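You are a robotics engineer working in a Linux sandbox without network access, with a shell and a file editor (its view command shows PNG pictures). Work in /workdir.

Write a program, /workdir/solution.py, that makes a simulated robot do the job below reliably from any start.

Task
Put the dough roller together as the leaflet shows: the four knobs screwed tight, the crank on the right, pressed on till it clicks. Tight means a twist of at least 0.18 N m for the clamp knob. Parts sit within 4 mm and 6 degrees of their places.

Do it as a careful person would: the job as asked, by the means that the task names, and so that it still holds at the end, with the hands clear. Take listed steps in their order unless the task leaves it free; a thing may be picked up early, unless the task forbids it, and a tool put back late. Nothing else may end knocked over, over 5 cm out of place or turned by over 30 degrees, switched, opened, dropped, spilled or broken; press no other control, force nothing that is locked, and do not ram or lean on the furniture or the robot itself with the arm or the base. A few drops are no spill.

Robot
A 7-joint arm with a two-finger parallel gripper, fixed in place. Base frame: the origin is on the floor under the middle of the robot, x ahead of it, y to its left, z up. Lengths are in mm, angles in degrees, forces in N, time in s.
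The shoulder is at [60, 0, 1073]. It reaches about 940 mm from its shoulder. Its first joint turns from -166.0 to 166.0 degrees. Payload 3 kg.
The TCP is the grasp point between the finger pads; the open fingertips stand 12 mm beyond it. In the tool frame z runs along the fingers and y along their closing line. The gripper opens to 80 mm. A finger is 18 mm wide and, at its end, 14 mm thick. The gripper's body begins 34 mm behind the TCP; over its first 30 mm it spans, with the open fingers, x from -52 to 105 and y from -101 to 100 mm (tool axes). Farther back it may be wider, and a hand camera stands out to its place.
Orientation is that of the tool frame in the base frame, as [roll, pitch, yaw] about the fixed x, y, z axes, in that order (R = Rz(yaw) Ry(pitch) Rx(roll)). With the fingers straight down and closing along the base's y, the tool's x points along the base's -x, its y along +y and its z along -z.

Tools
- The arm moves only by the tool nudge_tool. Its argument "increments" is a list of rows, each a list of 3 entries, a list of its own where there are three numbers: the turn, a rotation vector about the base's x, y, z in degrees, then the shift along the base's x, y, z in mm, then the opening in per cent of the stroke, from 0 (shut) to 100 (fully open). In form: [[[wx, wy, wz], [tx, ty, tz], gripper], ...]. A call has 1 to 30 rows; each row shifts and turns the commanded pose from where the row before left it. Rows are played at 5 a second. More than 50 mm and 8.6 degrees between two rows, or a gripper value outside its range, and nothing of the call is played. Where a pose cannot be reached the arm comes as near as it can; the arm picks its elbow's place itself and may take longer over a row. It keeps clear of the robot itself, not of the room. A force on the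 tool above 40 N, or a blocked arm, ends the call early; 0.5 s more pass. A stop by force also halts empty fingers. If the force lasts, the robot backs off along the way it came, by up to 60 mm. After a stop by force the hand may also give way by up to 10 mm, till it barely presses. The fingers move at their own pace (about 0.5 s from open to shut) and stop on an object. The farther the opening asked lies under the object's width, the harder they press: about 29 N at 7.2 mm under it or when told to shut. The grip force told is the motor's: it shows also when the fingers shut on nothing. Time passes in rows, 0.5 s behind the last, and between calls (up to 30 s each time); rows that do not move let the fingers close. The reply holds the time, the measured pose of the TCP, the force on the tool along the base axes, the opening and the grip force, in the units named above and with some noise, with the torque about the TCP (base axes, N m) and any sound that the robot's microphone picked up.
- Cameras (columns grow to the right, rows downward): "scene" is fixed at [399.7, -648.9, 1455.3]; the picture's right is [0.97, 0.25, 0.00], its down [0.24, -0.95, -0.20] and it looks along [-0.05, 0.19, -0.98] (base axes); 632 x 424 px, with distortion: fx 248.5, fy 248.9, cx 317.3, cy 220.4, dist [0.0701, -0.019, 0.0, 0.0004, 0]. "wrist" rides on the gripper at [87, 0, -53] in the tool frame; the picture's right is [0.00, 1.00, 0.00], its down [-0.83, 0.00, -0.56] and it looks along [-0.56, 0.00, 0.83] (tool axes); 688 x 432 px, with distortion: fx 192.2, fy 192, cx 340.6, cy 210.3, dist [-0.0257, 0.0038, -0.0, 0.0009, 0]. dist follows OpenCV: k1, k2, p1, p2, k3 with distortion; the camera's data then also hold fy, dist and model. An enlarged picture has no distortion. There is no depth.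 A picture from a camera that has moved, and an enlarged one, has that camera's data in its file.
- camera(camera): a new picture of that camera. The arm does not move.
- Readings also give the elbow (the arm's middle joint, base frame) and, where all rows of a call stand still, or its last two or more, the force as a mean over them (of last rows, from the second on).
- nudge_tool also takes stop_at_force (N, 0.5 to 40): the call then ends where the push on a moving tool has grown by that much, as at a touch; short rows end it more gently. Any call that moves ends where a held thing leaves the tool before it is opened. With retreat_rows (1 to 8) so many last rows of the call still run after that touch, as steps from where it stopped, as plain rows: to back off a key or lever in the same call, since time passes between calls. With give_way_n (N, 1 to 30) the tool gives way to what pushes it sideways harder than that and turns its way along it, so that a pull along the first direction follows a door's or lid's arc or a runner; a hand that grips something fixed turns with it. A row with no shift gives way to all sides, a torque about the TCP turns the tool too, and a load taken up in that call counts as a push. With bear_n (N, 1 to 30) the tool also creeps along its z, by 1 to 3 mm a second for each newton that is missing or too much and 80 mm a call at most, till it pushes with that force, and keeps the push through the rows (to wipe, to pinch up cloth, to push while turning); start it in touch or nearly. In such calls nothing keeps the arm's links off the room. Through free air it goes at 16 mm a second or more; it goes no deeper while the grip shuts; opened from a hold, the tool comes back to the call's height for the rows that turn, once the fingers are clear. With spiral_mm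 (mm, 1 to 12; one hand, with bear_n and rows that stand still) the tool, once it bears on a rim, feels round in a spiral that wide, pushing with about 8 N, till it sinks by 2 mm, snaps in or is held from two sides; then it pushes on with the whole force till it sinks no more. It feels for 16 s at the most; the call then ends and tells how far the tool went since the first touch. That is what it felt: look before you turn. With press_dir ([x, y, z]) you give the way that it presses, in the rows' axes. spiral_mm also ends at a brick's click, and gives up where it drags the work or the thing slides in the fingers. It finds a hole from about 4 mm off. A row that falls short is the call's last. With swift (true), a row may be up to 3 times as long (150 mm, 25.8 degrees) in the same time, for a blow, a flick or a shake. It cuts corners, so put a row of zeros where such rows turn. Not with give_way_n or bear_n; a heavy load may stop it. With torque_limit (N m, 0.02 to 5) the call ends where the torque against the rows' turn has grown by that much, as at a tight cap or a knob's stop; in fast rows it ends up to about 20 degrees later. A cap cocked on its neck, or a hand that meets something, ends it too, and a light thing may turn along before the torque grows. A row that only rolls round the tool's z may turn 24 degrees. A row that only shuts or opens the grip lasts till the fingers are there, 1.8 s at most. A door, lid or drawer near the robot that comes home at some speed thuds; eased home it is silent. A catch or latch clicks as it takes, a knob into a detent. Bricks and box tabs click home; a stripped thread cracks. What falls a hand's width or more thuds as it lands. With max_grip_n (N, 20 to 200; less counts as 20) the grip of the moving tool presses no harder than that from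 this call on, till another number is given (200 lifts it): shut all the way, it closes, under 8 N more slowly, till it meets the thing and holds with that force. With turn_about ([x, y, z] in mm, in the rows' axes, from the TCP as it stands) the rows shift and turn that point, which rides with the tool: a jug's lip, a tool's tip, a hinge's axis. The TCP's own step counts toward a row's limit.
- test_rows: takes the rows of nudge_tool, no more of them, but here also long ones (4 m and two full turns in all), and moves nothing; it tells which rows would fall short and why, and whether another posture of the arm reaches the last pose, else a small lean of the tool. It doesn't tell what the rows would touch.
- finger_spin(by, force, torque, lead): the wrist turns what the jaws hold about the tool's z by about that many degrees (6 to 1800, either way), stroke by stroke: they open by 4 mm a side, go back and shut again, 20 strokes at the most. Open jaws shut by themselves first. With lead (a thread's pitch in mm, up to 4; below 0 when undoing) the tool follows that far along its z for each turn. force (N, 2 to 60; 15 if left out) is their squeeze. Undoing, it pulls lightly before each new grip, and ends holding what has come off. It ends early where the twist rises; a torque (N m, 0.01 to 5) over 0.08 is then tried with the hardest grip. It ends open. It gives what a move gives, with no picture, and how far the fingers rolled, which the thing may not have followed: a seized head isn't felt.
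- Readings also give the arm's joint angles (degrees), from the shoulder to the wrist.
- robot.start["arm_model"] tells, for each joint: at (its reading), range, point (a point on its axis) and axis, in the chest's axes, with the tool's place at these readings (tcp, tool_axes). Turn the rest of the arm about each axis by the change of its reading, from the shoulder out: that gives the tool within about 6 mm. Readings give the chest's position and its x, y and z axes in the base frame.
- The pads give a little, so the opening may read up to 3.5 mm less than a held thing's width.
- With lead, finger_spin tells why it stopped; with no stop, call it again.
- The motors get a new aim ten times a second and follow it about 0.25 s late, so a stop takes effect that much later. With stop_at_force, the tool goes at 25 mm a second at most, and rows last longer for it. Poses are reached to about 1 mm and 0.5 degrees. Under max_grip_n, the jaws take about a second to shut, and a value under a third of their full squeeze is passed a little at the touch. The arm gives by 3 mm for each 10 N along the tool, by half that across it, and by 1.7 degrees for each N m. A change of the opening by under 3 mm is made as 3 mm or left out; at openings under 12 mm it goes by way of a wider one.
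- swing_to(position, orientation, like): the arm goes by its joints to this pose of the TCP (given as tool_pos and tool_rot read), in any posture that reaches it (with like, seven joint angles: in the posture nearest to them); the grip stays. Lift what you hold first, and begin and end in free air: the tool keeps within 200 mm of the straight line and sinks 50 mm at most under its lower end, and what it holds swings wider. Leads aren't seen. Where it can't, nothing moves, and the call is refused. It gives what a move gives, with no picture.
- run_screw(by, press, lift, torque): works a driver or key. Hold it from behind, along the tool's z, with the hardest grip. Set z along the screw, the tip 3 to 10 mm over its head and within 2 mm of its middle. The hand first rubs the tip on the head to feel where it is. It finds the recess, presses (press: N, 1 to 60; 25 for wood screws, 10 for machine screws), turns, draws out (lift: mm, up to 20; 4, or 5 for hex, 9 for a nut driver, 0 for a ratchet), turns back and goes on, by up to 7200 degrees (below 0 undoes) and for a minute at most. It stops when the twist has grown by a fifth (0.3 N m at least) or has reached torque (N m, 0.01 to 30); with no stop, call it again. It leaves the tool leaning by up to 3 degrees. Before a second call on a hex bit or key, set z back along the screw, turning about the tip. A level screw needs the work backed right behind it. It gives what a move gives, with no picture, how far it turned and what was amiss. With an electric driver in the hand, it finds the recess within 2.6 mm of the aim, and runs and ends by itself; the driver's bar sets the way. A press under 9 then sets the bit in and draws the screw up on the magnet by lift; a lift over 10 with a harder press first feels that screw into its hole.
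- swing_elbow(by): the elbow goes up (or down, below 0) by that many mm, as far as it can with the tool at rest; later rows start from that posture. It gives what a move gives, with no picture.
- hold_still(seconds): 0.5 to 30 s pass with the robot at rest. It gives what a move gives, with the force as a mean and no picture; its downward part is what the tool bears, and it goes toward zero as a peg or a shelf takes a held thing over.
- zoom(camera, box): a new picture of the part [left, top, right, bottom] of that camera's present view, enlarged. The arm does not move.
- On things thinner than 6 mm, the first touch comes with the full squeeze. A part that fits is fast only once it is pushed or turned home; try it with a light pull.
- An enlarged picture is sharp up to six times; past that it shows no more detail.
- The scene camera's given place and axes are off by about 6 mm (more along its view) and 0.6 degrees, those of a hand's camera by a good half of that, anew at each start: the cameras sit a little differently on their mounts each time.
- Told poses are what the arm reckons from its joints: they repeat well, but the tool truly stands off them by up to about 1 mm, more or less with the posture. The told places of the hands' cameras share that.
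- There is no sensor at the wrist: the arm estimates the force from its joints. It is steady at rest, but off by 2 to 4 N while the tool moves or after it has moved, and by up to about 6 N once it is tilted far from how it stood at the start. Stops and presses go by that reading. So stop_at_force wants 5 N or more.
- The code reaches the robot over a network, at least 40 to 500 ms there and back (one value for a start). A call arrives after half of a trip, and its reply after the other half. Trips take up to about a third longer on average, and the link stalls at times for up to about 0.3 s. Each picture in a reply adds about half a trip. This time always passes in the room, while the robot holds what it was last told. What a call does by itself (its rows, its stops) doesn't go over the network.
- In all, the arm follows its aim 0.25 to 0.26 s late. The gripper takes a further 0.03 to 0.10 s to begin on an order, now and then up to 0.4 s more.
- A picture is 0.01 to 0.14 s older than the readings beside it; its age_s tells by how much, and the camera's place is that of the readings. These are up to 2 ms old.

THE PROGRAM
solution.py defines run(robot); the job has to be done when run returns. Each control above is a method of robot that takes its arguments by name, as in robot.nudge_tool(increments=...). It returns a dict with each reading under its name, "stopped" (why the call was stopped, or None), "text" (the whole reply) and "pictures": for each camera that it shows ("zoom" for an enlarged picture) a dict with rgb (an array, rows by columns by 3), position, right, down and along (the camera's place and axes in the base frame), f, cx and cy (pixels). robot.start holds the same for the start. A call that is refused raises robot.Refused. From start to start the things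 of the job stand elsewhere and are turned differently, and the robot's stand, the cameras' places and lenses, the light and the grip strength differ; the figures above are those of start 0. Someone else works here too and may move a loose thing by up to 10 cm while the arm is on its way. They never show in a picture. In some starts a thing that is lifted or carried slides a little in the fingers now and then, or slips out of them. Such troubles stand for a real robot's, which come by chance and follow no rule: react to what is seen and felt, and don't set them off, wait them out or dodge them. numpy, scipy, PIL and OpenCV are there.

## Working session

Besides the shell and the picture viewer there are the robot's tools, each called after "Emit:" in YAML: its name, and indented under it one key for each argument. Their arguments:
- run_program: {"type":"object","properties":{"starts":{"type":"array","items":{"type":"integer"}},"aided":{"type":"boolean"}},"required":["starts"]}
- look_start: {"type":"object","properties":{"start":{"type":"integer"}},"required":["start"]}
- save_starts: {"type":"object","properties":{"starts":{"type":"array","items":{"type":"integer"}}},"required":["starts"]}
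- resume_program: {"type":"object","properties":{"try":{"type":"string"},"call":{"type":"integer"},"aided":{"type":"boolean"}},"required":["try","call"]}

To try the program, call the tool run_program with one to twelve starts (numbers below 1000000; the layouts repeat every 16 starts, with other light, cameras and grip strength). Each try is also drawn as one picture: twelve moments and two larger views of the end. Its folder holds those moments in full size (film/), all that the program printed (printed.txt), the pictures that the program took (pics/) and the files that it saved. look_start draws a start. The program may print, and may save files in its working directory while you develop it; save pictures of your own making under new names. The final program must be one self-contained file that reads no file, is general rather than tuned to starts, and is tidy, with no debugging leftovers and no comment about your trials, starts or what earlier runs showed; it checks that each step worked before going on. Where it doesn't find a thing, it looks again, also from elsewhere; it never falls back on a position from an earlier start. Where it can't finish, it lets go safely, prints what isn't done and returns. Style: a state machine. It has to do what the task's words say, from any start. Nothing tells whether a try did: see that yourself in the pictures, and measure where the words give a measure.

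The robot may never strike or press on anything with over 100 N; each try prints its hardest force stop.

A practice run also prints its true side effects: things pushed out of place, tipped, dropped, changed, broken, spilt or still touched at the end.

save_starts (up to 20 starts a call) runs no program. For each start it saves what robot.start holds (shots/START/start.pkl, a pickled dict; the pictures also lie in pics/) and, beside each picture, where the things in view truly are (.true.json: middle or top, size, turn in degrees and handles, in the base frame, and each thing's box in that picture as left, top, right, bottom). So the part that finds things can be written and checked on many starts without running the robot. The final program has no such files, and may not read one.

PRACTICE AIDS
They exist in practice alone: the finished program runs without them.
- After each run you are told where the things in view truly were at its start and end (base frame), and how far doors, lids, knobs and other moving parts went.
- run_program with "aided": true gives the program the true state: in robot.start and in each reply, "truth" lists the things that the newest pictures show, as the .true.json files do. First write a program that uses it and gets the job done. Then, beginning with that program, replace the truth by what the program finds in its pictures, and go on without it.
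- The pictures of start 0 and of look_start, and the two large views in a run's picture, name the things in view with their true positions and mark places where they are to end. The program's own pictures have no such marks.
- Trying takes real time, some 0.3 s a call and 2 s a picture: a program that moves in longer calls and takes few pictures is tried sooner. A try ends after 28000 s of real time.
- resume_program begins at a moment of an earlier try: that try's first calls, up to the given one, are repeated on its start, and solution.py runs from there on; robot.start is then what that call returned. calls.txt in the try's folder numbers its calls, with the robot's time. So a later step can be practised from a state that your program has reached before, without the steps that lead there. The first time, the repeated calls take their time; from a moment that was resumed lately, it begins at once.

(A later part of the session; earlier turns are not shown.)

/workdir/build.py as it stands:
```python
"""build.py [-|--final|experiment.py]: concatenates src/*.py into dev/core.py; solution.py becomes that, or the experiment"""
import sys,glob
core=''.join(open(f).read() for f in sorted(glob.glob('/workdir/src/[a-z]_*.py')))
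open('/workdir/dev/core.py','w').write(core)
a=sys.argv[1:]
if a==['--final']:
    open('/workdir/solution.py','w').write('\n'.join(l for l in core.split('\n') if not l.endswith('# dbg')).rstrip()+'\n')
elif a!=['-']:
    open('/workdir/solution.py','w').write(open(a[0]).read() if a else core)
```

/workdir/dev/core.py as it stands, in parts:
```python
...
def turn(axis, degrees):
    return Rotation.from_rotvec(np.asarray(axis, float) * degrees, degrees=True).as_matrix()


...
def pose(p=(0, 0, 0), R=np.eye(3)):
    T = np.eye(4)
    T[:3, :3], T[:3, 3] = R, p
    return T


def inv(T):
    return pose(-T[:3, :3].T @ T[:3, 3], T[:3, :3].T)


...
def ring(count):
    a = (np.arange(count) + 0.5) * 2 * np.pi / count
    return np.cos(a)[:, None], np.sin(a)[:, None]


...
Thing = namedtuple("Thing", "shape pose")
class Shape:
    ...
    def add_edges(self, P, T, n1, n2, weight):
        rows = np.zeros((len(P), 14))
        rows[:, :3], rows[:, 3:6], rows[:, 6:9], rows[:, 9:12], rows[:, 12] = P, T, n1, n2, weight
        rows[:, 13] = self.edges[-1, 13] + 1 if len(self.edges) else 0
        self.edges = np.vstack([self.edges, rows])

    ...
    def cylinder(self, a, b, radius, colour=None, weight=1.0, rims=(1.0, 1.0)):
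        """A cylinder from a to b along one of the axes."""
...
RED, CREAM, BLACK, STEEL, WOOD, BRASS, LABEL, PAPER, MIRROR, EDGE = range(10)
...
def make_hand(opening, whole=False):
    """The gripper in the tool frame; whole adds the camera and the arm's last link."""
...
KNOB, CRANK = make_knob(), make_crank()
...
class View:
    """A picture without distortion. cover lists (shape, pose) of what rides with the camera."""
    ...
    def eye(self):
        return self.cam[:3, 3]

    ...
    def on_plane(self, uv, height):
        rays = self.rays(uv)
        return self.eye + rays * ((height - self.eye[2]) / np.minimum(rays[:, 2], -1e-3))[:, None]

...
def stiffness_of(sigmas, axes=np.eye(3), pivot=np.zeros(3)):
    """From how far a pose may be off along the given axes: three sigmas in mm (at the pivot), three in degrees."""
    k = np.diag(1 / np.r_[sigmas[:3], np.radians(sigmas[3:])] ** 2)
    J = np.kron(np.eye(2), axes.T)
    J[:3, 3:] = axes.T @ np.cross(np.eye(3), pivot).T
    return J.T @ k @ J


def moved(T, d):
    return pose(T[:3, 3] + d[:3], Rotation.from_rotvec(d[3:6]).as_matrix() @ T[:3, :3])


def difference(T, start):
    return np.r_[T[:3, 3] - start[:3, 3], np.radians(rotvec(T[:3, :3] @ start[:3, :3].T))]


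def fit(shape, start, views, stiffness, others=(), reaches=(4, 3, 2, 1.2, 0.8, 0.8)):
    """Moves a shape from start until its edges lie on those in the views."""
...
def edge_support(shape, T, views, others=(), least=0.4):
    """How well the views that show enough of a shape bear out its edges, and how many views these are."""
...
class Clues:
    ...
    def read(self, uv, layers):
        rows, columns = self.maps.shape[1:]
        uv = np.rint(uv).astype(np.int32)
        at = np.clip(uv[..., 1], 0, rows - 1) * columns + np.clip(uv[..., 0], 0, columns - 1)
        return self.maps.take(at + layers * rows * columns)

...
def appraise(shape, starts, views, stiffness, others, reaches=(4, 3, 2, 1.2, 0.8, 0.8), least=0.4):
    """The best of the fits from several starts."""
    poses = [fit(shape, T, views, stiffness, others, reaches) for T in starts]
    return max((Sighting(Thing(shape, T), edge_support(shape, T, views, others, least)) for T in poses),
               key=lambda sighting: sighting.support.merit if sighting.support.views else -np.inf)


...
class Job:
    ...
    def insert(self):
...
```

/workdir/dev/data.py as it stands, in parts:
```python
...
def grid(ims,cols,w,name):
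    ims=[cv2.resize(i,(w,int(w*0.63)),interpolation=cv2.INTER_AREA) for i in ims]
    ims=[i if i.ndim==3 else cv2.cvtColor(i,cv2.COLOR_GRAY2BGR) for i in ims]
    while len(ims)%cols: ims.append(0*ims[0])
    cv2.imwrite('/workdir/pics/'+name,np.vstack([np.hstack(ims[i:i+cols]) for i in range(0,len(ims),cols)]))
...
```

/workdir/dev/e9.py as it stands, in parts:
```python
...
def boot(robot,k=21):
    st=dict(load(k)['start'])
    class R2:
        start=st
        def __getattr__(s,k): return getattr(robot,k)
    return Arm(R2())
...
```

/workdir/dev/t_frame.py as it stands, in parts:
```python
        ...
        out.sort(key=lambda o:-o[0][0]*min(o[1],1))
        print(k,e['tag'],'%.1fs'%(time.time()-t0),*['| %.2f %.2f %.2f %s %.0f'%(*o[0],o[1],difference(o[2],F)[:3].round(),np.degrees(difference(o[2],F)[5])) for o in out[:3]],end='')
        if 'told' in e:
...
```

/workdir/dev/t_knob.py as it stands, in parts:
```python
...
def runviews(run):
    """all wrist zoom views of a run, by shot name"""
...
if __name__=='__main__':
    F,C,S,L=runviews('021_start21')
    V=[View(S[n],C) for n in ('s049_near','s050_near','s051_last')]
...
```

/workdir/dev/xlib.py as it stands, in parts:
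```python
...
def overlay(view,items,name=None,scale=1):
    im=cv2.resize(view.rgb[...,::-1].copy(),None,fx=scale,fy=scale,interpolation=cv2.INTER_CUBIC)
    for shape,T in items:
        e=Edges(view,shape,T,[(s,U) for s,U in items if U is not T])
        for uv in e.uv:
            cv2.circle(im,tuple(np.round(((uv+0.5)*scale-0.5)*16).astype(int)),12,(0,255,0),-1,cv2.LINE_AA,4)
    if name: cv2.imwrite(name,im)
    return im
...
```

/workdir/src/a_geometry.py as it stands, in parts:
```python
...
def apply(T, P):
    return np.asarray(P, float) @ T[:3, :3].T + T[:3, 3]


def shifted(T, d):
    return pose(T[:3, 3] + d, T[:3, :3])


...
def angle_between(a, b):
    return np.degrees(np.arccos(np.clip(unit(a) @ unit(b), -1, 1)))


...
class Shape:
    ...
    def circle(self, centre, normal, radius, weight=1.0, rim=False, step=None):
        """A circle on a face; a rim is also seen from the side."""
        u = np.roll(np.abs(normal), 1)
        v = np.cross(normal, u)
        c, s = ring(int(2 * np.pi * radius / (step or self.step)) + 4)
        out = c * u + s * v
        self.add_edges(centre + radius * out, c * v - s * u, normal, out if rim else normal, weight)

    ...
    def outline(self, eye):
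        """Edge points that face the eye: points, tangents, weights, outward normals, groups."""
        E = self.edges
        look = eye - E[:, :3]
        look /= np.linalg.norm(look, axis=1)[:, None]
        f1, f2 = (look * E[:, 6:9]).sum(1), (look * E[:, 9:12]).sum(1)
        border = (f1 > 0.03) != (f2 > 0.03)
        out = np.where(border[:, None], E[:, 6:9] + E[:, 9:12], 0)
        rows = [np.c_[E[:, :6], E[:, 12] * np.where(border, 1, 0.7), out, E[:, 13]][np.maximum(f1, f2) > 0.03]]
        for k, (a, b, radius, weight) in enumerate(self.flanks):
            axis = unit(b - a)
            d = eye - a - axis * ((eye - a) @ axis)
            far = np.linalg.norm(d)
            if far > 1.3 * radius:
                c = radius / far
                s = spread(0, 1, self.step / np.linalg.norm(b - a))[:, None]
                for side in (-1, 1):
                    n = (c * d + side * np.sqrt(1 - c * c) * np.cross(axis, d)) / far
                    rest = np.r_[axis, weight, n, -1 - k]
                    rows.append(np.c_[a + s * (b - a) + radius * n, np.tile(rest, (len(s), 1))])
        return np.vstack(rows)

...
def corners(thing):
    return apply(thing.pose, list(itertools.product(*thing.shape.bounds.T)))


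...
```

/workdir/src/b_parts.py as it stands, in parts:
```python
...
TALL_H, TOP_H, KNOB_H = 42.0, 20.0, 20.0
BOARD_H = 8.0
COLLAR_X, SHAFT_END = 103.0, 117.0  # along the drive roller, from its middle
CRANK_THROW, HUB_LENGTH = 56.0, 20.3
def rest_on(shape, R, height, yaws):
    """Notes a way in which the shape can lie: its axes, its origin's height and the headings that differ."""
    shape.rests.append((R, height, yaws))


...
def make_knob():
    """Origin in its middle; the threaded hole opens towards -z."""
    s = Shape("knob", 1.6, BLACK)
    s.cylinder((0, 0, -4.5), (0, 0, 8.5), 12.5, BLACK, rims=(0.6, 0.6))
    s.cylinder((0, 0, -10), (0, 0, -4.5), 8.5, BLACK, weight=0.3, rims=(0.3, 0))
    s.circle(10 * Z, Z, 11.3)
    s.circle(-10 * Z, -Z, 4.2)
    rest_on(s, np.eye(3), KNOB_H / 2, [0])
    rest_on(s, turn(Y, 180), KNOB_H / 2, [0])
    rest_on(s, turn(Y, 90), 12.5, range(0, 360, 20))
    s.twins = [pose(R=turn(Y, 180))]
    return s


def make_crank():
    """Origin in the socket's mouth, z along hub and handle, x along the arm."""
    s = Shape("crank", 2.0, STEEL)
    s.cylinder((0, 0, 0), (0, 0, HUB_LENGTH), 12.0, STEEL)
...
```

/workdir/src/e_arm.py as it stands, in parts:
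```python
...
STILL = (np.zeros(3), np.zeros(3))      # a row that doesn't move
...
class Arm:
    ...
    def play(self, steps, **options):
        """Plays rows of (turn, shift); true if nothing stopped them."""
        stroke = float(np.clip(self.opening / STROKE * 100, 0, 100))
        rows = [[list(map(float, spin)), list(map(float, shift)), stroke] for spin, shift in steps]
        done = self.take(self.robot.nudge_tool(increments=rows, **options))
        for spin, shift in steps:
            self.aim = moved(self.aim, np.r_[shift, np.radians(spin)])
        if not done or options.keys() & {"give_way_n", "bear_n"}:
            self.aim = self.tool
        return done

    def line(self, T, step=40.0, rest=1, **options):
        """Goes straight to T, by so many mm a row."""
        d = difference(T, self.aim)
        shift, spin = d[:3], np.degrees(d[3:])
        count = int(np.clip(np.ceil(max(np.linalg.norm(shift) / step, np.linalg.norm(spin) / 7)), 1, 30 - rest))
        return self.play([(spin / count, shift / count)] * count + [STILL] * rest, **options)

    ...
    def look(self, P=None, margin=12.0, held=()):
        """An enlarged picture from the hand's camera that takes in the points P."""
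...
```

View /workdir/pics/m.png

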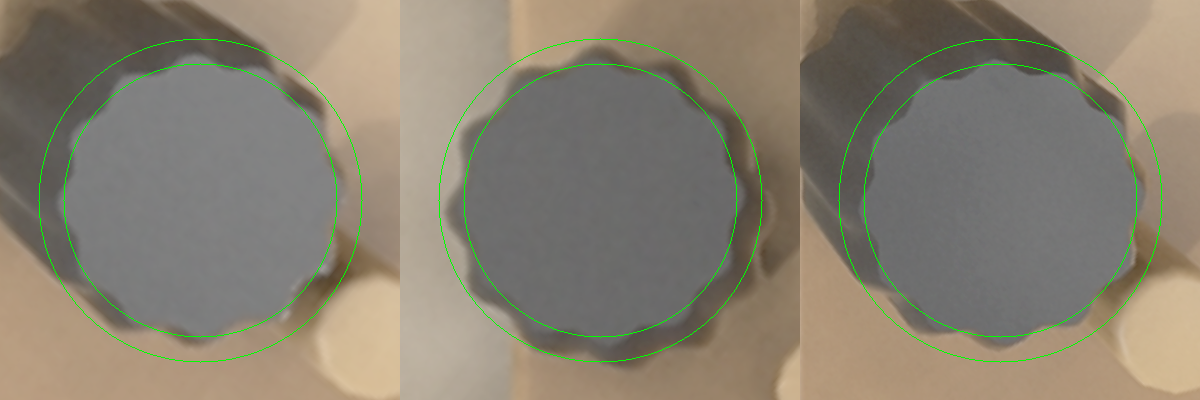

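```bash
cd /workdir && cat > dev/t_knob2.py <<'E'
from t_knob import *
from scipy.optimize import minimize
def knob(R0=12.5,A=0.5,S=0.9,hc=1.5,zb=-4.5,rb=8.5,S2=1.0,top=10):
    s=Shape('knob',1.6,BLACK)
    s.cylinder((0,0,zb),(0,0,top-hc),12.2,BLACK,weight=0,rims=(0,0)); s.flanks.append((np.array([0,0,zb+1]),np.array([0,0,top-hc]),R0+0.3,0.3))
    s.cylinder((0,0,-10),(0,0,zb),rb,BLACK,weight=0.3,rims=(1,0))
    c,n=ring(60); a=np.arctan2(n,c); out,on=c*X+n*Y,c*Y-n*X
    r=R0+A*np.cos(12*a); t=on*r-12*A*np.sin(12*a)*out; t/=np.linalg.norm(t,axis=1)[:,None]; side=np.cross(t,Z); sl=(side+Z)/2**.5
    s.add_edges(S*r*out+top*Z,t,Z,sl,0.8); s.add_edges(r*out+(top-hc)*Z,t,sl,side,0.6); s.add_edges(S2*r*out+zb*Z,t,side,-Z,0.6)
    return s
def best(shape,T,V,st,ph=(0,10,20)):
    return appraise(shape,[T@pose(R=turn(Z,p)) for p in ph],V,st,(),(2,1.5,1,.8,.6,.5))
sets=[]
for run in ('021_start21','021_start16'):
    F,C,S,L=runviews(run); names=list(S); lines=L.split('\n')
    for i,l in enumerate(lines):
        if l.startswith('  grasp') and '25.50' in l:
            n=[int(x.split()[1]) for x in lines[i-3:i+20] if 'shot' in x]
            V=[View(S[[k for k in names if int(k[1:4])==j][0]],C) for j in n[:4]]
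            if len(V)<4 or 'held' not in names[n[3]-1]: continue
            p=V[2].on_plane(V[2].centre*0+(344,216),758)[0]
            T=fit(KNOB,pose(p),V[:3],stiffness_of((9,9,3,.01,.01,.01)),(),(8,6,4,3,2,1))
            if edge_support(KNOB,T,V[:3]).share<0.45: continue
            v=V[3]; tool=v.told@inv(pose((87,0,-53),np.c_[Y,(-0.83,0,-0.56),(-0.56,0,0.83)])); v.cover=[Thing(make_hand(24),tool)]
            H=fit(KNOB,pose(tool[:3,3]-6*Z),[v],stiffness_of((3,3,3,.01,.01,.01)))
            sets.append((T,V[:3],H,[v]))
print(len(sets))
st=stiffness_of((3,3,3,.5,.5,10)); p0=np.array([12.5,.5,.9,1.5,-4.5,8.5,1.0,10])
k=knob(*p0); sets=[(best(k,T,V,st).thing.pose,V,best(k,H,W,st).thing.pose,W) for T,V,H,W in sets]
def score(p,ret=False):
    k=knob(*p); r=[[best(k,T,V,st,(0,)),best(k,H,W,st,(0,))] for T,V,H,W in sets]
    return r if ret else np.mean([[a.support.share,b.support.share] for a,b in r],axis=0)
p=p0.copy(); print(score(p))
for it in range(2):
  for i,d in enumerate((.15,.1,.012,.3,.5,.2,.03,.25)):
    c=[(score(p+np.eye(8)[i]*d*j/(1+it)).sum(),j) for j in (-2,-1,0,1,2)]; p[i]+=d*max(c)[1]/(1+it)
  print(p.round(3).tolist(),score(p))
r=score(p,True); k=knob(*p); ims=[]
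for (a,b),(T,V,H,W) in zip(r,sets):
    print(a.thing.pose[:3,3],'%.2f %.2f'%(a.support.share,b.support.share),(b.thing.pose-H)[:3,3])
    v=W[0]; v.rgb=np.uint8(255*(v.rgb/255.)**0.55); ims.append(overlay(v,[b.thing])[60:380,90:600])
grid(ims[:4],2,700,'m.png')
E
cd dev && timeout 550 python3 t_knob2.py
```

```text
10
[0.68 0.66]
[12.35, 0.5, 0.9, 1.8, -4.5, 8.1, 1.0, 10.0] [0.73 0.66]
[12.35, 0.45, 0.9, 1.8, -4.5, 8.0, 0.985, 10.125] [0.73 0.66]
[ 625.15 -453.12  758.55] 0.78 0.70 [-0.66 -0.71  0.52]
[ 509.34 -348.93  757.92] 0.75 0.65 [-0.79 -0.06  0.4 ]
[ 572.95 -385.11  758.46] 0.71 0.72 [ 0.37 -0.84  0.4 ]
[ 515.13 -439.42  758.25] 0.71 0.66 [-0.03  0.91  0.38]
[ 440.72 -310.28  750.15] 0.73 0.67 [-0.58  0.42  0.37]
[ 273.46 -649.94  758.49] 0.70 0.70 [-0.33 -0.84  0.37]
[ 502.26 -281.    750.19] 0.68 0.69 [-0.19  0.9   0.32]
[ 198.07 -601.19  758.25] 0.80 0.66 [-0.99  0.01  0.44]
[ 159.96 -639.81  758.09] 0.75 0.49 [-0.54  0.5   0.24]
[ 201.04 -680.58  758.23] 0.70 0.63 [-0.88  0.36  0.38]
```

View /workdir/pics/m.png

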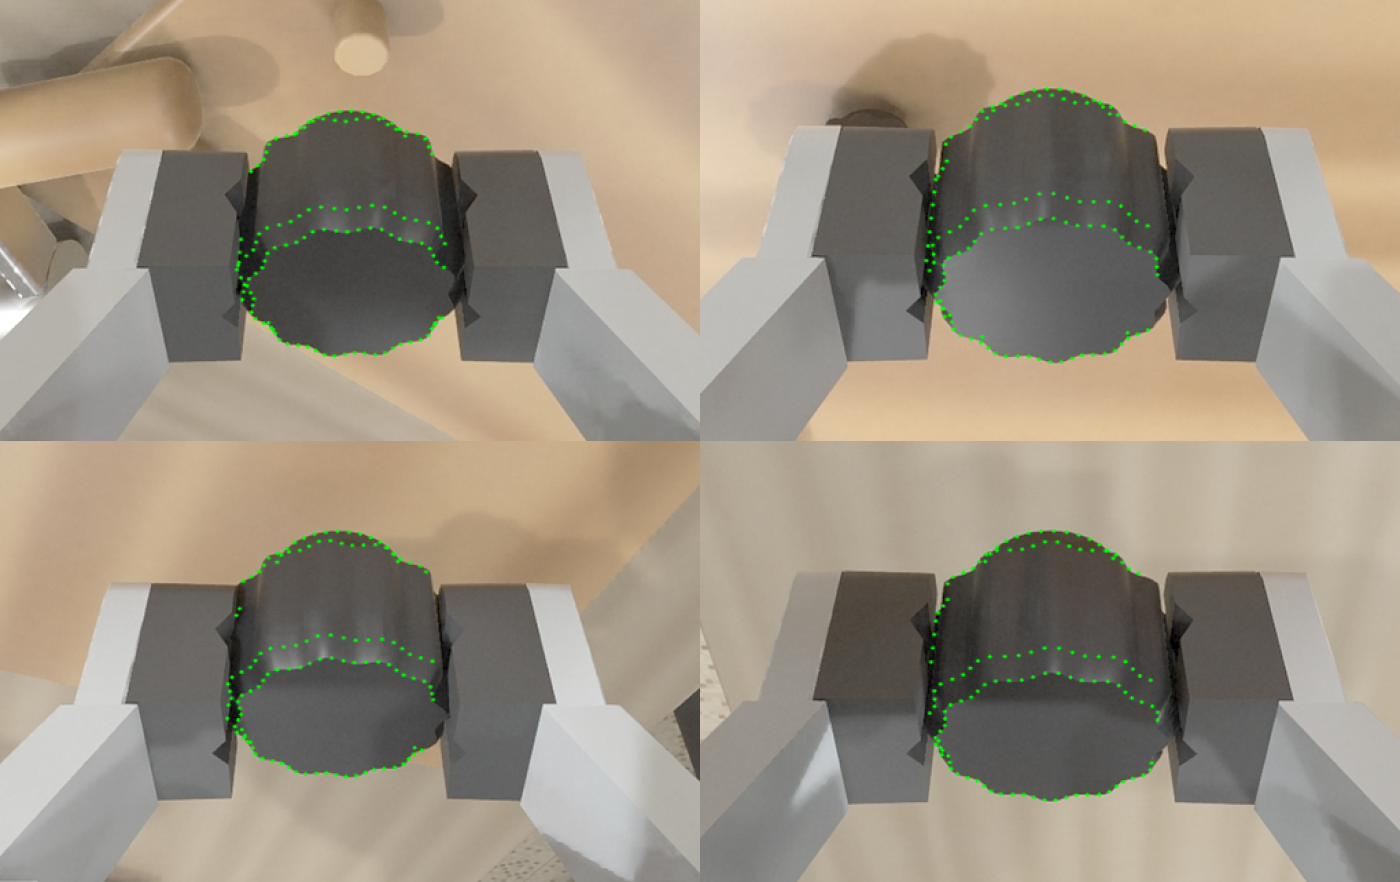

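```bash
cd /workdir && python3 - <<'E'
p='/workdir/src/b_parts.py'; s=open(p).read()
a=s.index('    s = Shape("knob", 1.6, BLACK)'); b=s.index("    rest_on(s, np.eye(3), KNOB_H / 2, [0])")
s=s[:a]+'''    s = Shape("knob", 1.6, BLACK)
    s.cylinder((0, 0, -4.5), (0, 0, 8.2), 12.2, BLACK, weight=0.3, rims=(0, 0))
    s.cylinder((0, 0, -10), (0, 0, -4.5), 8.05, BLACK, weight=0.3, rims=(1.0, 0))
    s.circle(-10 * Z, -Z, 4.2)
    s.flanks[0] = (*s.flanks[0][:2], 12.65, 0.3)
    cos, sin = ring(5 * KNOB_LOBES)
    phase, out = KNOB_LOBES * np.arctan2(sin, cos), cos * X + sin * Y
    radius = 12.35 + 0.47 * np.cos(phase)
    along = radius * np.cross(Z, out) - 0.47 * KNOB_LOBES * np.sin(phase) * out
    along /= np.linalg.norm(along, axis=1)[:, None]
    side = np.cross(along, Z)
    s.add_edges(0.9 * radius * out + 10.05 * Z, along, Z, side, 0.8)
    s.add_edges(radius * out + 8.2 * Z, along, (side + Z) / np.sqrt(2), side, 0.6)
    s.add_edges(radius * out - 4.5 * Z, along, -Z, side, 0.6)
'''+s[b:]
s=s.replace("""    rest_on(s, turn(Y, 90), 12.5, range(0, 360, 20))
    s.twins = [pose(R=turn(Y, 180))]
""","""    rest_on(s, turn(Y, 90), 12.5, range(0, 360, 20))
    s.twins = [pose(R=turn(Y, flip) @ turn(Z, third * 120 / KNOB_LOBES)) for flip in (0, 180) for third in range(3)][1:]
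""")
s=s.replace("BOARD_H = 8.0\n","BOARD_H, KNOB_LOBES = 8.0, 12\n")
open(p,'w').write(s)
p='/workdir/src/a_geometry.py'; s=open(p).read()
s=s.replace("""        rows = [np.c_[E[:, :6], E[:, 12] * np.where(border, 1, 0.7), out, E[:, 13]][np.maximum(f1, f2) > 0.03]]
""","""        rounded = np.abs((E[:, 6:9] * E[:, 9:12]).sum(1) - 0.7) < 0.1      # such an edge shows only as a border
        seen = border | ((f1 > 0.03) & ~rounded)
        rows = [np.c_[E[:, :6], E[:, 12] * np.where(border, 1, 0.7), out, E[:, 13]][seen]]
""")
open(p,'w').write(s)
p='/workdir/src/e_arm.py'; s=open(p).read()
s=s.replace("""        for spin, shift in steps:
            self.aim = moved(self.aim, np.r_[shift, np.radians(spin)])
        if not done or options.keys() & {"give_way_n", "bear_n"}:
            self.aim = self.tool
        return done
""","""        start = self.aim
        for spin, shift in steps:
            self.aim = moved(self.aim, np.r_[shift, np.radians(spin)])
        way = self.aim[:3, 3] - start[:3, 3]
        if not done and "row's line" in self.reply["stopped"] and way.any():
            got = (self.tool[:3, 3] - start[:3, 3]) @ way / (way @ way)
            self.aim = moved(start, got * difference(self.aim, start))
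        elif not done or options.keys() & {"give_way_n", "bear_n"}:
            self.aim = self.tool
        return done
""")
open(p,'w').write(s)
E
cat > dev/e10.py <<'E'
import sys
sys.path.insert(0,'/workdir/dev')
from e9 import *
from t_knob import runviews
def run(robot):
    arm=boot(robot); arm.opening=0
    F=pose((619.8,-29.7,740.3),turn(Z,-96.5)); arm.correction=pose((0.1,5.0,-1.3)); stud=apply(F,(-88,27,144))
    def measure():
        K=Thing(KNOB,pose(arm.tool[:3,3]-6*Z)); v=arm.look(corners(K),25)
        th,s=appraise(KNOB,[K.pose@pose(R=turn(Z,a)) for a in (0,10,20)],[v],stiffness_of((3,3,3,5,5,10)),())
        return th.pose,s
    def fz(): arm.play([STILL]*3); return np.array(arm.reply['mean force'])
    for dx,dy,mode in [(0,0,0),(0,0,60),(0,0,120),(0,0,180),(1,0,120),(-1,0,120),(0,1,120),(0,-1,120),(1.8,0,120),(-1.8,0,120),(0,1.8,120)]:
        arm.aim=arm.tool; K,s=measure(); H=inv(arm.tool)@K
        T=shifted(arm.tool,stud+(dx,dy,19)-K[:3,3])
        for k in range(2): arm.line(shifted(arm.aim,(T-arm.tool)[:3,3]))
        f0=fz(); pos=lambda:((arm.tool@H)[:3,3]-stud-10*Z).round(1)
        arm.line(shifted(arm.aim,-7.5*Z),step=2.5); out=['s%.2f'%s.share,H[:3,3].round(1),'t%.0f'%angle_between(K[:3,2],Z),'|',pos()]
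        arm.play([STILL]*6,bear_n=6); out+=[pos()]
        if mode: arm.play([(-15*Z,0*Z)]*(mode//15)+[STILL],bear_n=6); out+=[pos(),arm.reply['stopped'] or '']
        arm.line(shifted(arm.aim,5*Z),step=1.5); f=fz()-f0; out+=['pull',pos()[2],f.round()]
        if f[2]<-4 : arm.line(shifted(arm.aim,-3*Z))
        if mode: arm.play([(15*Z,0*Z)]*(mode//15)+[STILL])
        arm.line(shifted(arm.aim,7*Z),step=1.5,stop_at_force=12); out+=['back',pos()[2],'w%.1f'%arm.width,(arm.reply['stopped'] or '')[:30]]
        print(dx,dy,mode,*out,flush=True)
        if arm.width<15: return
E
python3 build.py dev/e10.py
```

```text
(no output)
```

Emit:
resume_program:
  try: "021_start21"
  call: 271
  aided: true

```text
start 21: the program ran to its end; ended at 601 s after 121 calls; force stops 1, the hardest at 49 N; side effects: wj knob3 is still touched; picture: runs/023_start21/film.png
truly, at the start (base frame, mm): roller frame middle [620.0, -30.0, 812.0], turned -97.0 degrees; drive roller middle [595.0, 193.0, 768.0], turned -82.0 degrees; plain roller middle [574.0, 271.0, 768.0], turned -82.0 degrees; tall bearing block middle [697.0, -266.0, 769.0], turned -95.0 degrees; top bearing block middle [556.0, -296.0, 758.0], turned -82.0 degrees; tall bearing block middle [658.0, -377.0, 769.0], turned 33.0 degrees; top bearing block middle [618.0, -267.0, 758.0], turned -176.0 degrees; clamp knob middle [509.0, -350.0, 758.0], turned 3.0 degrees; clamp knob middle [515.0, -440.0, 758.0], turned -90.0 degrees; clamp knob middle [573.0, -386.0, 758.0], turned -90.0 degrees; clamp knob middle [625.0, -454.0, 758.0], turned 33.0 degrees; crank middle [720.0, -443.0, 756.0], turned -121.0 degrees; parts board middle [610.0, -360.0, 751.0], turned -90.0 degrees
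truly, at the end (base frame, mm): roller frame middle [622.0, -27.0, 812.0], turned -97.0 degrees; drive roller middle [620.0, -36.0, 815.0], turned 173.0 degrees; plain roller middle [621.0, -26.0, 857.0], turned 173.0 degrees; tall bearing block middle [610.0, -115.0, 836.0], turned -97.0 degrees; top bearing block middle [632.0, 61.0, 867.0], turned 83.0 degrees; tall bearing block middle [632.0, 61.0, 836.0], turned -97.0 degrees; top bearing block middle [610.0, -114.0, 867.0], turned 83.0 degrees; clamp knob middle [509.0, -350.0, 758.0], turned 2.0 degrees; clamp knob middle [515.0, -440.0, 758.0], turned -90.0 degrees; clamp knob middle [573.0, -386.0, 758.0], turned -90.0 degrees; clamp knob middle [659.0, 57.0, 893.0], turned 26.0 degrees; crank middle [720.0, -443.0, 756.0], turned -121.0 degrees; roller cradle middle [590.0, 233.0, 747.0], turned -82.0 degrees; leaflet middle [978.0, -88.0, 873.0], turned -90.0 degrees
0 0 0 s0.85 [-0.7  0.   6.8] t0 | [-0.6 -0.1  1.6] [-0.2  0.   0.3] pull 1.0 [ 1.  0. -1.] back 8.1 w24.1 
0 0 60 s0.79 [-2.5  0.2  7.2] t6 | [0.  0.6 1.8] [0.8 0.3 0.3] [ 0.7 -0.3 -0.2]  pull -0.2 [6. 4. 0.] back 0.3 w24.1 stopped in row 6: the force on
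0 0 120 s0.83 [-1.8  0.   8.3] t0 | [-1.6  0.3  1.7] [-0.9  1.   0.4] [-1.7  0.4 -0.2]  pull -0.2 [-3.  9. 25.] back 0.6 w23.5 stopped in row 6: the force on
0 0 180 s0.80 [-1.5  0.2  9.8] t1 | [-0.9 -0.9  1.9] [ 0.6  0.4 -0.2] [ 0.2 -0.2 -1.2] stopped in row 11: the force on the tool passed its limit at 49 N (the readings are from after the stop); the commanded pose is now the measured one pull -1.2 [ 1.  4. 14.] back 10.0 w23.5 
1 0 120 s0.83 [-1.3  0.2 10.2] t1 | [ 0.8 -0.3  1. ] [ 0.7 -0.2  0.2] [ 1.1  0.8 -0.2]  pull -0.2 [ 0.  6. -0.] back 7.1 w23.5 
-1 0 120 s0.82 [-1.7  0.5 10.7] t1 | [-0.3  0.3  1.3] [ 0.2  0.2 -0.1] [ 1.   0.8 -0.7]  pull -0.7 [ 6.  5. -3.] back -0.0 w23.5 stopped in row 5: the force on
0 1 120 s0.82 [-1.9  0.3 11.3] t1 | [-1.2 -0.   1.4] [-0.9  1.  -0.2] [-0.1  1.7 -0.6]  pull -0.6 [-5. 12. 28.] back -0.1 w23.5 stopped in row 6: the force on
0 -1 120 s0.82 [-1.8  0.2 11.7] t1 | [-0.2 -1.8  3. ] [ 0.3  0.5 -0.2] [ 0.8  1.1 -0.6]  pull -0.6 [-2. 12. 23.] back -0.2 w23.5 stopped in row 6: the force on
1.8 0 120 s0.80 [-1.9 -0.1 11.8] t1 | [ 2.  -1.6  2.4] [2.6 0.5 0.3] [ 2.3  0.4 -0.3]  pull -0.2 [-6.  9. 27.] back 0.3 w23.5 stopped in row 6: the force on
-1.8 0 120 s0.78 [-1.1  0.  12.2] t1 | [-2.4  1.4  1.9] [-1.6  2.2  0.5] [-1.5  3.3  0. ]  pull 0.0 [-5. 12. 25.] back 0.2 w23.5 stopped in row 6: the force on
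0 1.8 120 s0.47 [2.3 0.  8.3] t2 | [-0.2  0.2  4.2] [-0.1  0.3  4.1] [1.2 6.4 3.8]  pull 3.8 [-9.  5. 21.] back 4.4 w23.5 stopped in row 6: the force on
```

```bash
cd /workdir && cat > dev/e10.py <<'E'
import sys
sys.path.insert(0,'/workdir/dev')
from e9 import *
def run(robot):
    arm=boot(robot); arm.opening=0
    F=pose((619.8,-29.7,740.3),turn(Z,-96.5)); arm.correction=pose((0.1,5.0,-1.3)); stud=apply(F,(-88,27,144))
    def measure():
        K=Thing(KNOB,pose(arm.tool[:3,3]-6*Z)); v=arm.look(corners(K),25)
        th,s=appraise(KNOB,[K.pose@pose(R=turn(Z,a)) for a in (0,10,20)],[v],stiffness_of((3,3,3,5,5,10)),())
        return th.pose,s
    print(arm.joints)
    for dx,dy,mode in [(0,0,0),(0,0,45),(0,0,90),(1,0,90),(0,-1,90)]:
        arm.aim=arm.tool; K,s=measure(); H=inv(arm.tool)@K
        T=shifted(arm.tool,stud+(dx,dy,19)-K[:3,3])
        for k in range(2): arm.line(shifted(arm.aim,(T-arm.tool)[:3,3]))
        print('--',dx,dy,mode,'s%.2f'%s.share,H[:3,3].round(1),'t%.0f'%angle_between(K[:3,2],Z))
        def go(tag,rows):
            arm.play(rows+[STILL]*3); print('  ',tag,((arm.tool@H)[:3,3]-stud-10*Z).round(1),np.round(arm.reply['mean force']),np.round(arm.reply['wrist_torque'],2),'w%.1f'%arm.width,(arm.reply['stopped'] or '')[:70])
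        go('near',[(0*Z,-2.5*Z)]*3); go('press',[(0*Z,-1*Z)]*4)
        if mode: go('turn',[(-15*Z,0*Z)]*(mode//15))
        go('up',[(0*Z,1*Z)]*5)
        if mode: go('unturn',[(15*Z,0*Z)]*(mode//15))
        go('up2',[(0*Z,1*Z)]*2)
        if ((arm.tool@H)[2,3]-stud[2]-10)<2: go('unturn more',[(15*Z,0*Z)]*6); go('up3',[(0*Z,1*Z)]*2)
E
python3 build.py dev/e10.py
```

```text
(no output)
```

Emit:
resume_program:
  try: "021_start21"
  call: 271
  aided: true

```text
start 21: the program ran to its end; ended at 504 s after 49 calls; force stops 0; side effects: wj knob3 is still touched; picture: runs/024_start21/film.png
truly, at the start (base frame, mm): roller frame middle [620.0, -30.0, 812.0], turned -97.0 degrees; drive roller middle [595.0, 193.0, 768.0], turned -82.0 degrees; plain roller middle [574.0, 271.0, 768.0], turned -82.0 degrees; tall bearing block middle [697.0, -266.0, 769.0], turned -95.0 degrees; top bearing block middle [556.0, -296.0, 758.0], turned -82.0 degrees; tall bearing block middle [658.0, -377.0, 769.0], turned 33.0 degrees; top bearing block middle [618.0, -267.0, 758.0], turned -176.0 degrees; clamp knob middle [509.0, -350.0, 758.0], turned 3.0 degrees; clamp knob middle [515.0, -440.0, 758.0], turned -90.0 degrees; clamp knob middle [573.0, -386.0, 758.0], turned -90.0 degrees; clamp knob middle [625.0, -454.0, 758.0], turned 33.0 degrees; crank middle [720.0, -443.0, 756.0], turned -121.0 degrees; parts board middle [610.0, -360.0, 751.0], turned -90.0 degrees
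truly, at the end (base frame, mm): roller frame middle [620.0, -31.0, 812.0], turned -97.0 degrees; drive roller middle [620.0, -40.0, 815.0], turned 173.0 degrees; plain roller middle [621.0, -29.0, 857.0], turned 173.0 degrees; tall bearing block middle [611.0, -118.0, 836.0], turned -97.0 degrees; top bearing block middle [631.0, 57.0, 867.0], turned 83.0 degrees; tall bearing block middle [631.0, 57.0, 836.0], turned -97.0 degrees; top bearing block middle [611.0, -118.0, 867.0], turned 84.0 degrees; clamp knob middle [509.0, -350.0, 758.0], turned 2.0 degrees; clamp knob middle [515.0, -440.0, 758.0], turned -90.0 degrees; clamp knob middle [573.0, -386.0, 758.0], turned -90.0 degrees; clamp knob middle [657.0, 53.0, 897.0], turned 166.0 degrees; crank middle [720.0, -443.0, 756.0], turned -121.0 degrees; roller cradle middle [590.0, 233.0, 747.0], turned -82.0 degrees; leaflet middle [978.0, -88.0, 873.0], turned -90.0 degrees; parts board middle [610.0, -360.0, 751.0], turned -90.0 degrees
[  4.5  21.1   0.8 114.8  -0.2  45.9  -3. ]
-- 0 0 0 s0.86 [-0.7  0.   6.8] t0
   near [-0.6 -0.3  1.3] [-3. -1. -1.] [ 0.1  -0.53  0.07] w23.5 
   press [-0.6  0.3 -0.5] [-4. -2.  3.] [ 0.13 -0.34  0.18] w23.5 
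   up [-0.3  0.1  2.6] [-3. -2. -1.] [ 0.16 -0.33 -0.03] w23.5 
   up2 [-0.6  0.   4.4] [-3. -2. -1.] [ 0.17 -0.38 -0.15] w23.5 
-- 0 0 45 s0.82 [-1.7  0.1  7.4] t1
   near [ 0.2 -0.3  1.3] [-1.  0. -3.] [ 0.01 -0.19 -0.13] w23.5 
   press [-0.   0.2 -0.8] [-3.  0.  3.] [ 0.05 -0.21  0.01] w23.5 
   turn [-0.2 -0.3 -0.9] [-2.  3.  2.] [-0.09 -0.23 -0.02] w23.5 
   up [-0.2 -0.3 -0.8] [ 2.  4. -8.] [-0.08 -0.33 -0.03] w23.5 
   unturn [ 0.2  0.  -0.9] [ 1.  2. -8.] [ 0.03 -0.2   0.05] w23.5 
   up2 [ 0.1  0.1 -0.8] [  4.   2. -13.] [ 0.1  -0.19  0.04] w23.5 
   unturn more [-1.7  0.9  4.5] [-2.  1. -2.] [-0.13 -0.41  0.01] w23.5 
   up3 [-1.7  0.8  6.6] [-2.  0. -2.] [ 0.01 -0.31  0.  ] w23.5 
-- 0 0 90 s0.83 [-1.6  0.3  7.4] t0
   near [0.4 0.1 1.9] [-2.  1. -2.] [-0.16 -0.26  0.11] w23.5 
   press [-0.3  0.  -0.5] [-6. -2.  4.] [ 0.04 -0.18  0.05] w23.5 
   turn [ 0.   0.4 -0.7] [-11.   2.   4.] [-0.05 -0.27  0.06] w23.5 
   up [-0.   0.5 -0.6] [-6.  2. -6.] [-0.02 -0.1   0.04] w23.5 
   unturn [-0.4 -0.1 -0.3] [-5. -1. -8.] [ 0.08 -0.36  0.04] w23.5 
   up2 [-0.4 -0.1 -0.3] [ -5.  -2. -13.] [ 0.07 -0.37  0.05] w23.5 
   unturn more [-0.3 -2.   4.6] [-2. -1. -1.] [ 0.04 -0.3  -0.03] w23.5 
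   up3 [-0.4 -1.9  6.4] [-2. -1. -1.] [-0.04 -0.29 -0.08] w23.5 
-- 1 0 90 s0.77 [-1.7  0.1  7.5] t0
   near [0.5 0.4 0.4] [-3.  1. -2.] [-0.15 -0.17  0.11] w23.5 
   press [0.5 0.4 0.4] [-9.  1.  5.] [-0.13 -0.08  0.11] w23.5 
   turn [-0.3 -0.9  0.1] [-13.  -2.   6.] [-0.17 -0.29  0.08] w23.5 
   up [-0.3 -0.9  0.1] [-11.  -3.  -4.] [-0.34 -0.05  0.03] w23.5 
   unturn [1.1 0.2 2.2] [-2. -0. -3.] [-0.18 -0.27 -0.01] w23.5 
   up2 [1.2 0.1 4.2] [-1.  1. -2.] [-0.23 -0.25 -0.09] w23.5 
-- 0 -1 90 s0.79 [-2.9  0.1  8.2] t1
   near [-0.3 -0.7  1.4] [-2.  1. -4.] [ 0.   -0.46  0.11] w23.5 
   press [-0.2 -0.1  0.2] [-6.  1.  3.] [ 0.   -0.33  0.09] w23.5 
   turn [-0.1  0.2 -0.3] [-9. -2.  4.] [-0.11 -0.05 -0.01] w23.5 
   up [-0.1  0.3 -0.3] [-6. -2. -4.] [-0.15 -0.12 -0.03] w23.5 
   unturn [ 0.3 -1.4  2.3] [-2.  0. -3.] [-0.07 -0.27 -0.03] w23.5 
   up2 [ 0.4 -1.4  4.4] [-0. -1. -0.] [-0.01 -0.09  0.03] w23.5
```

View /workdir/pics/leaf.png

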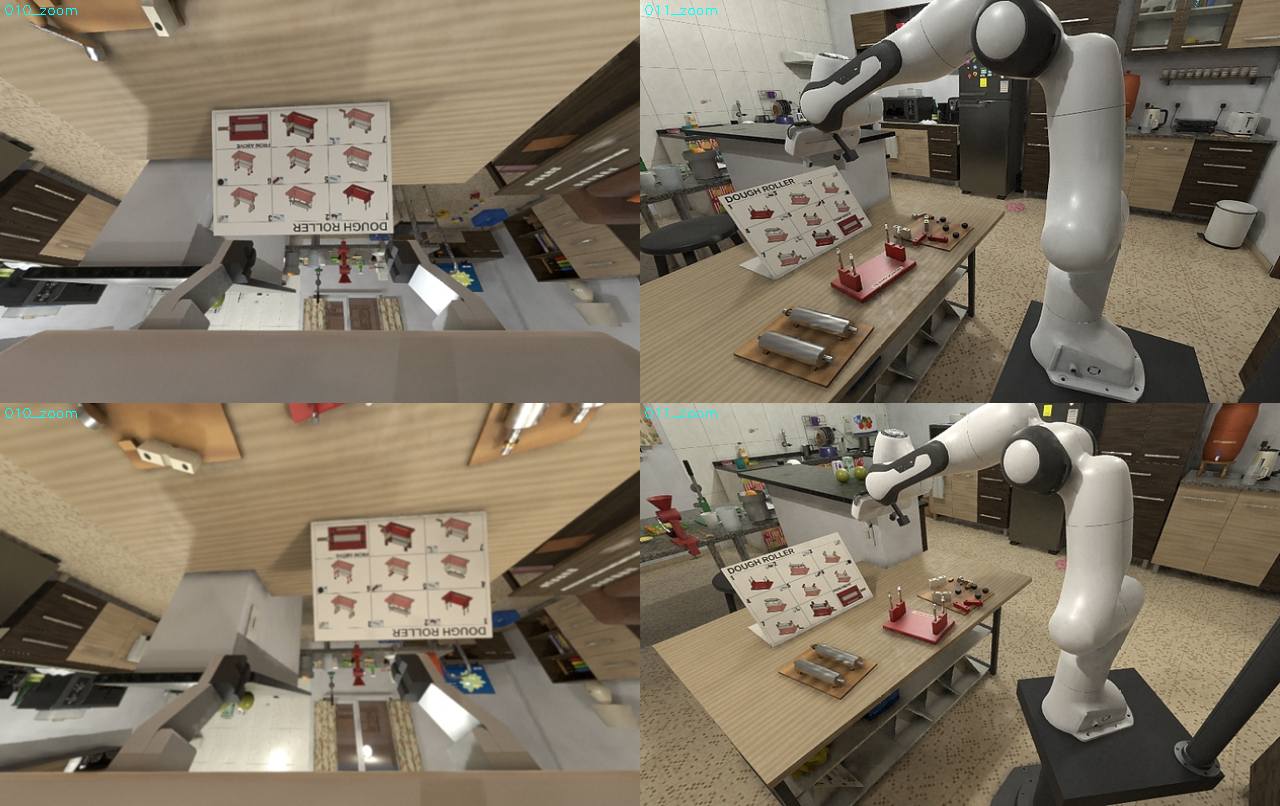

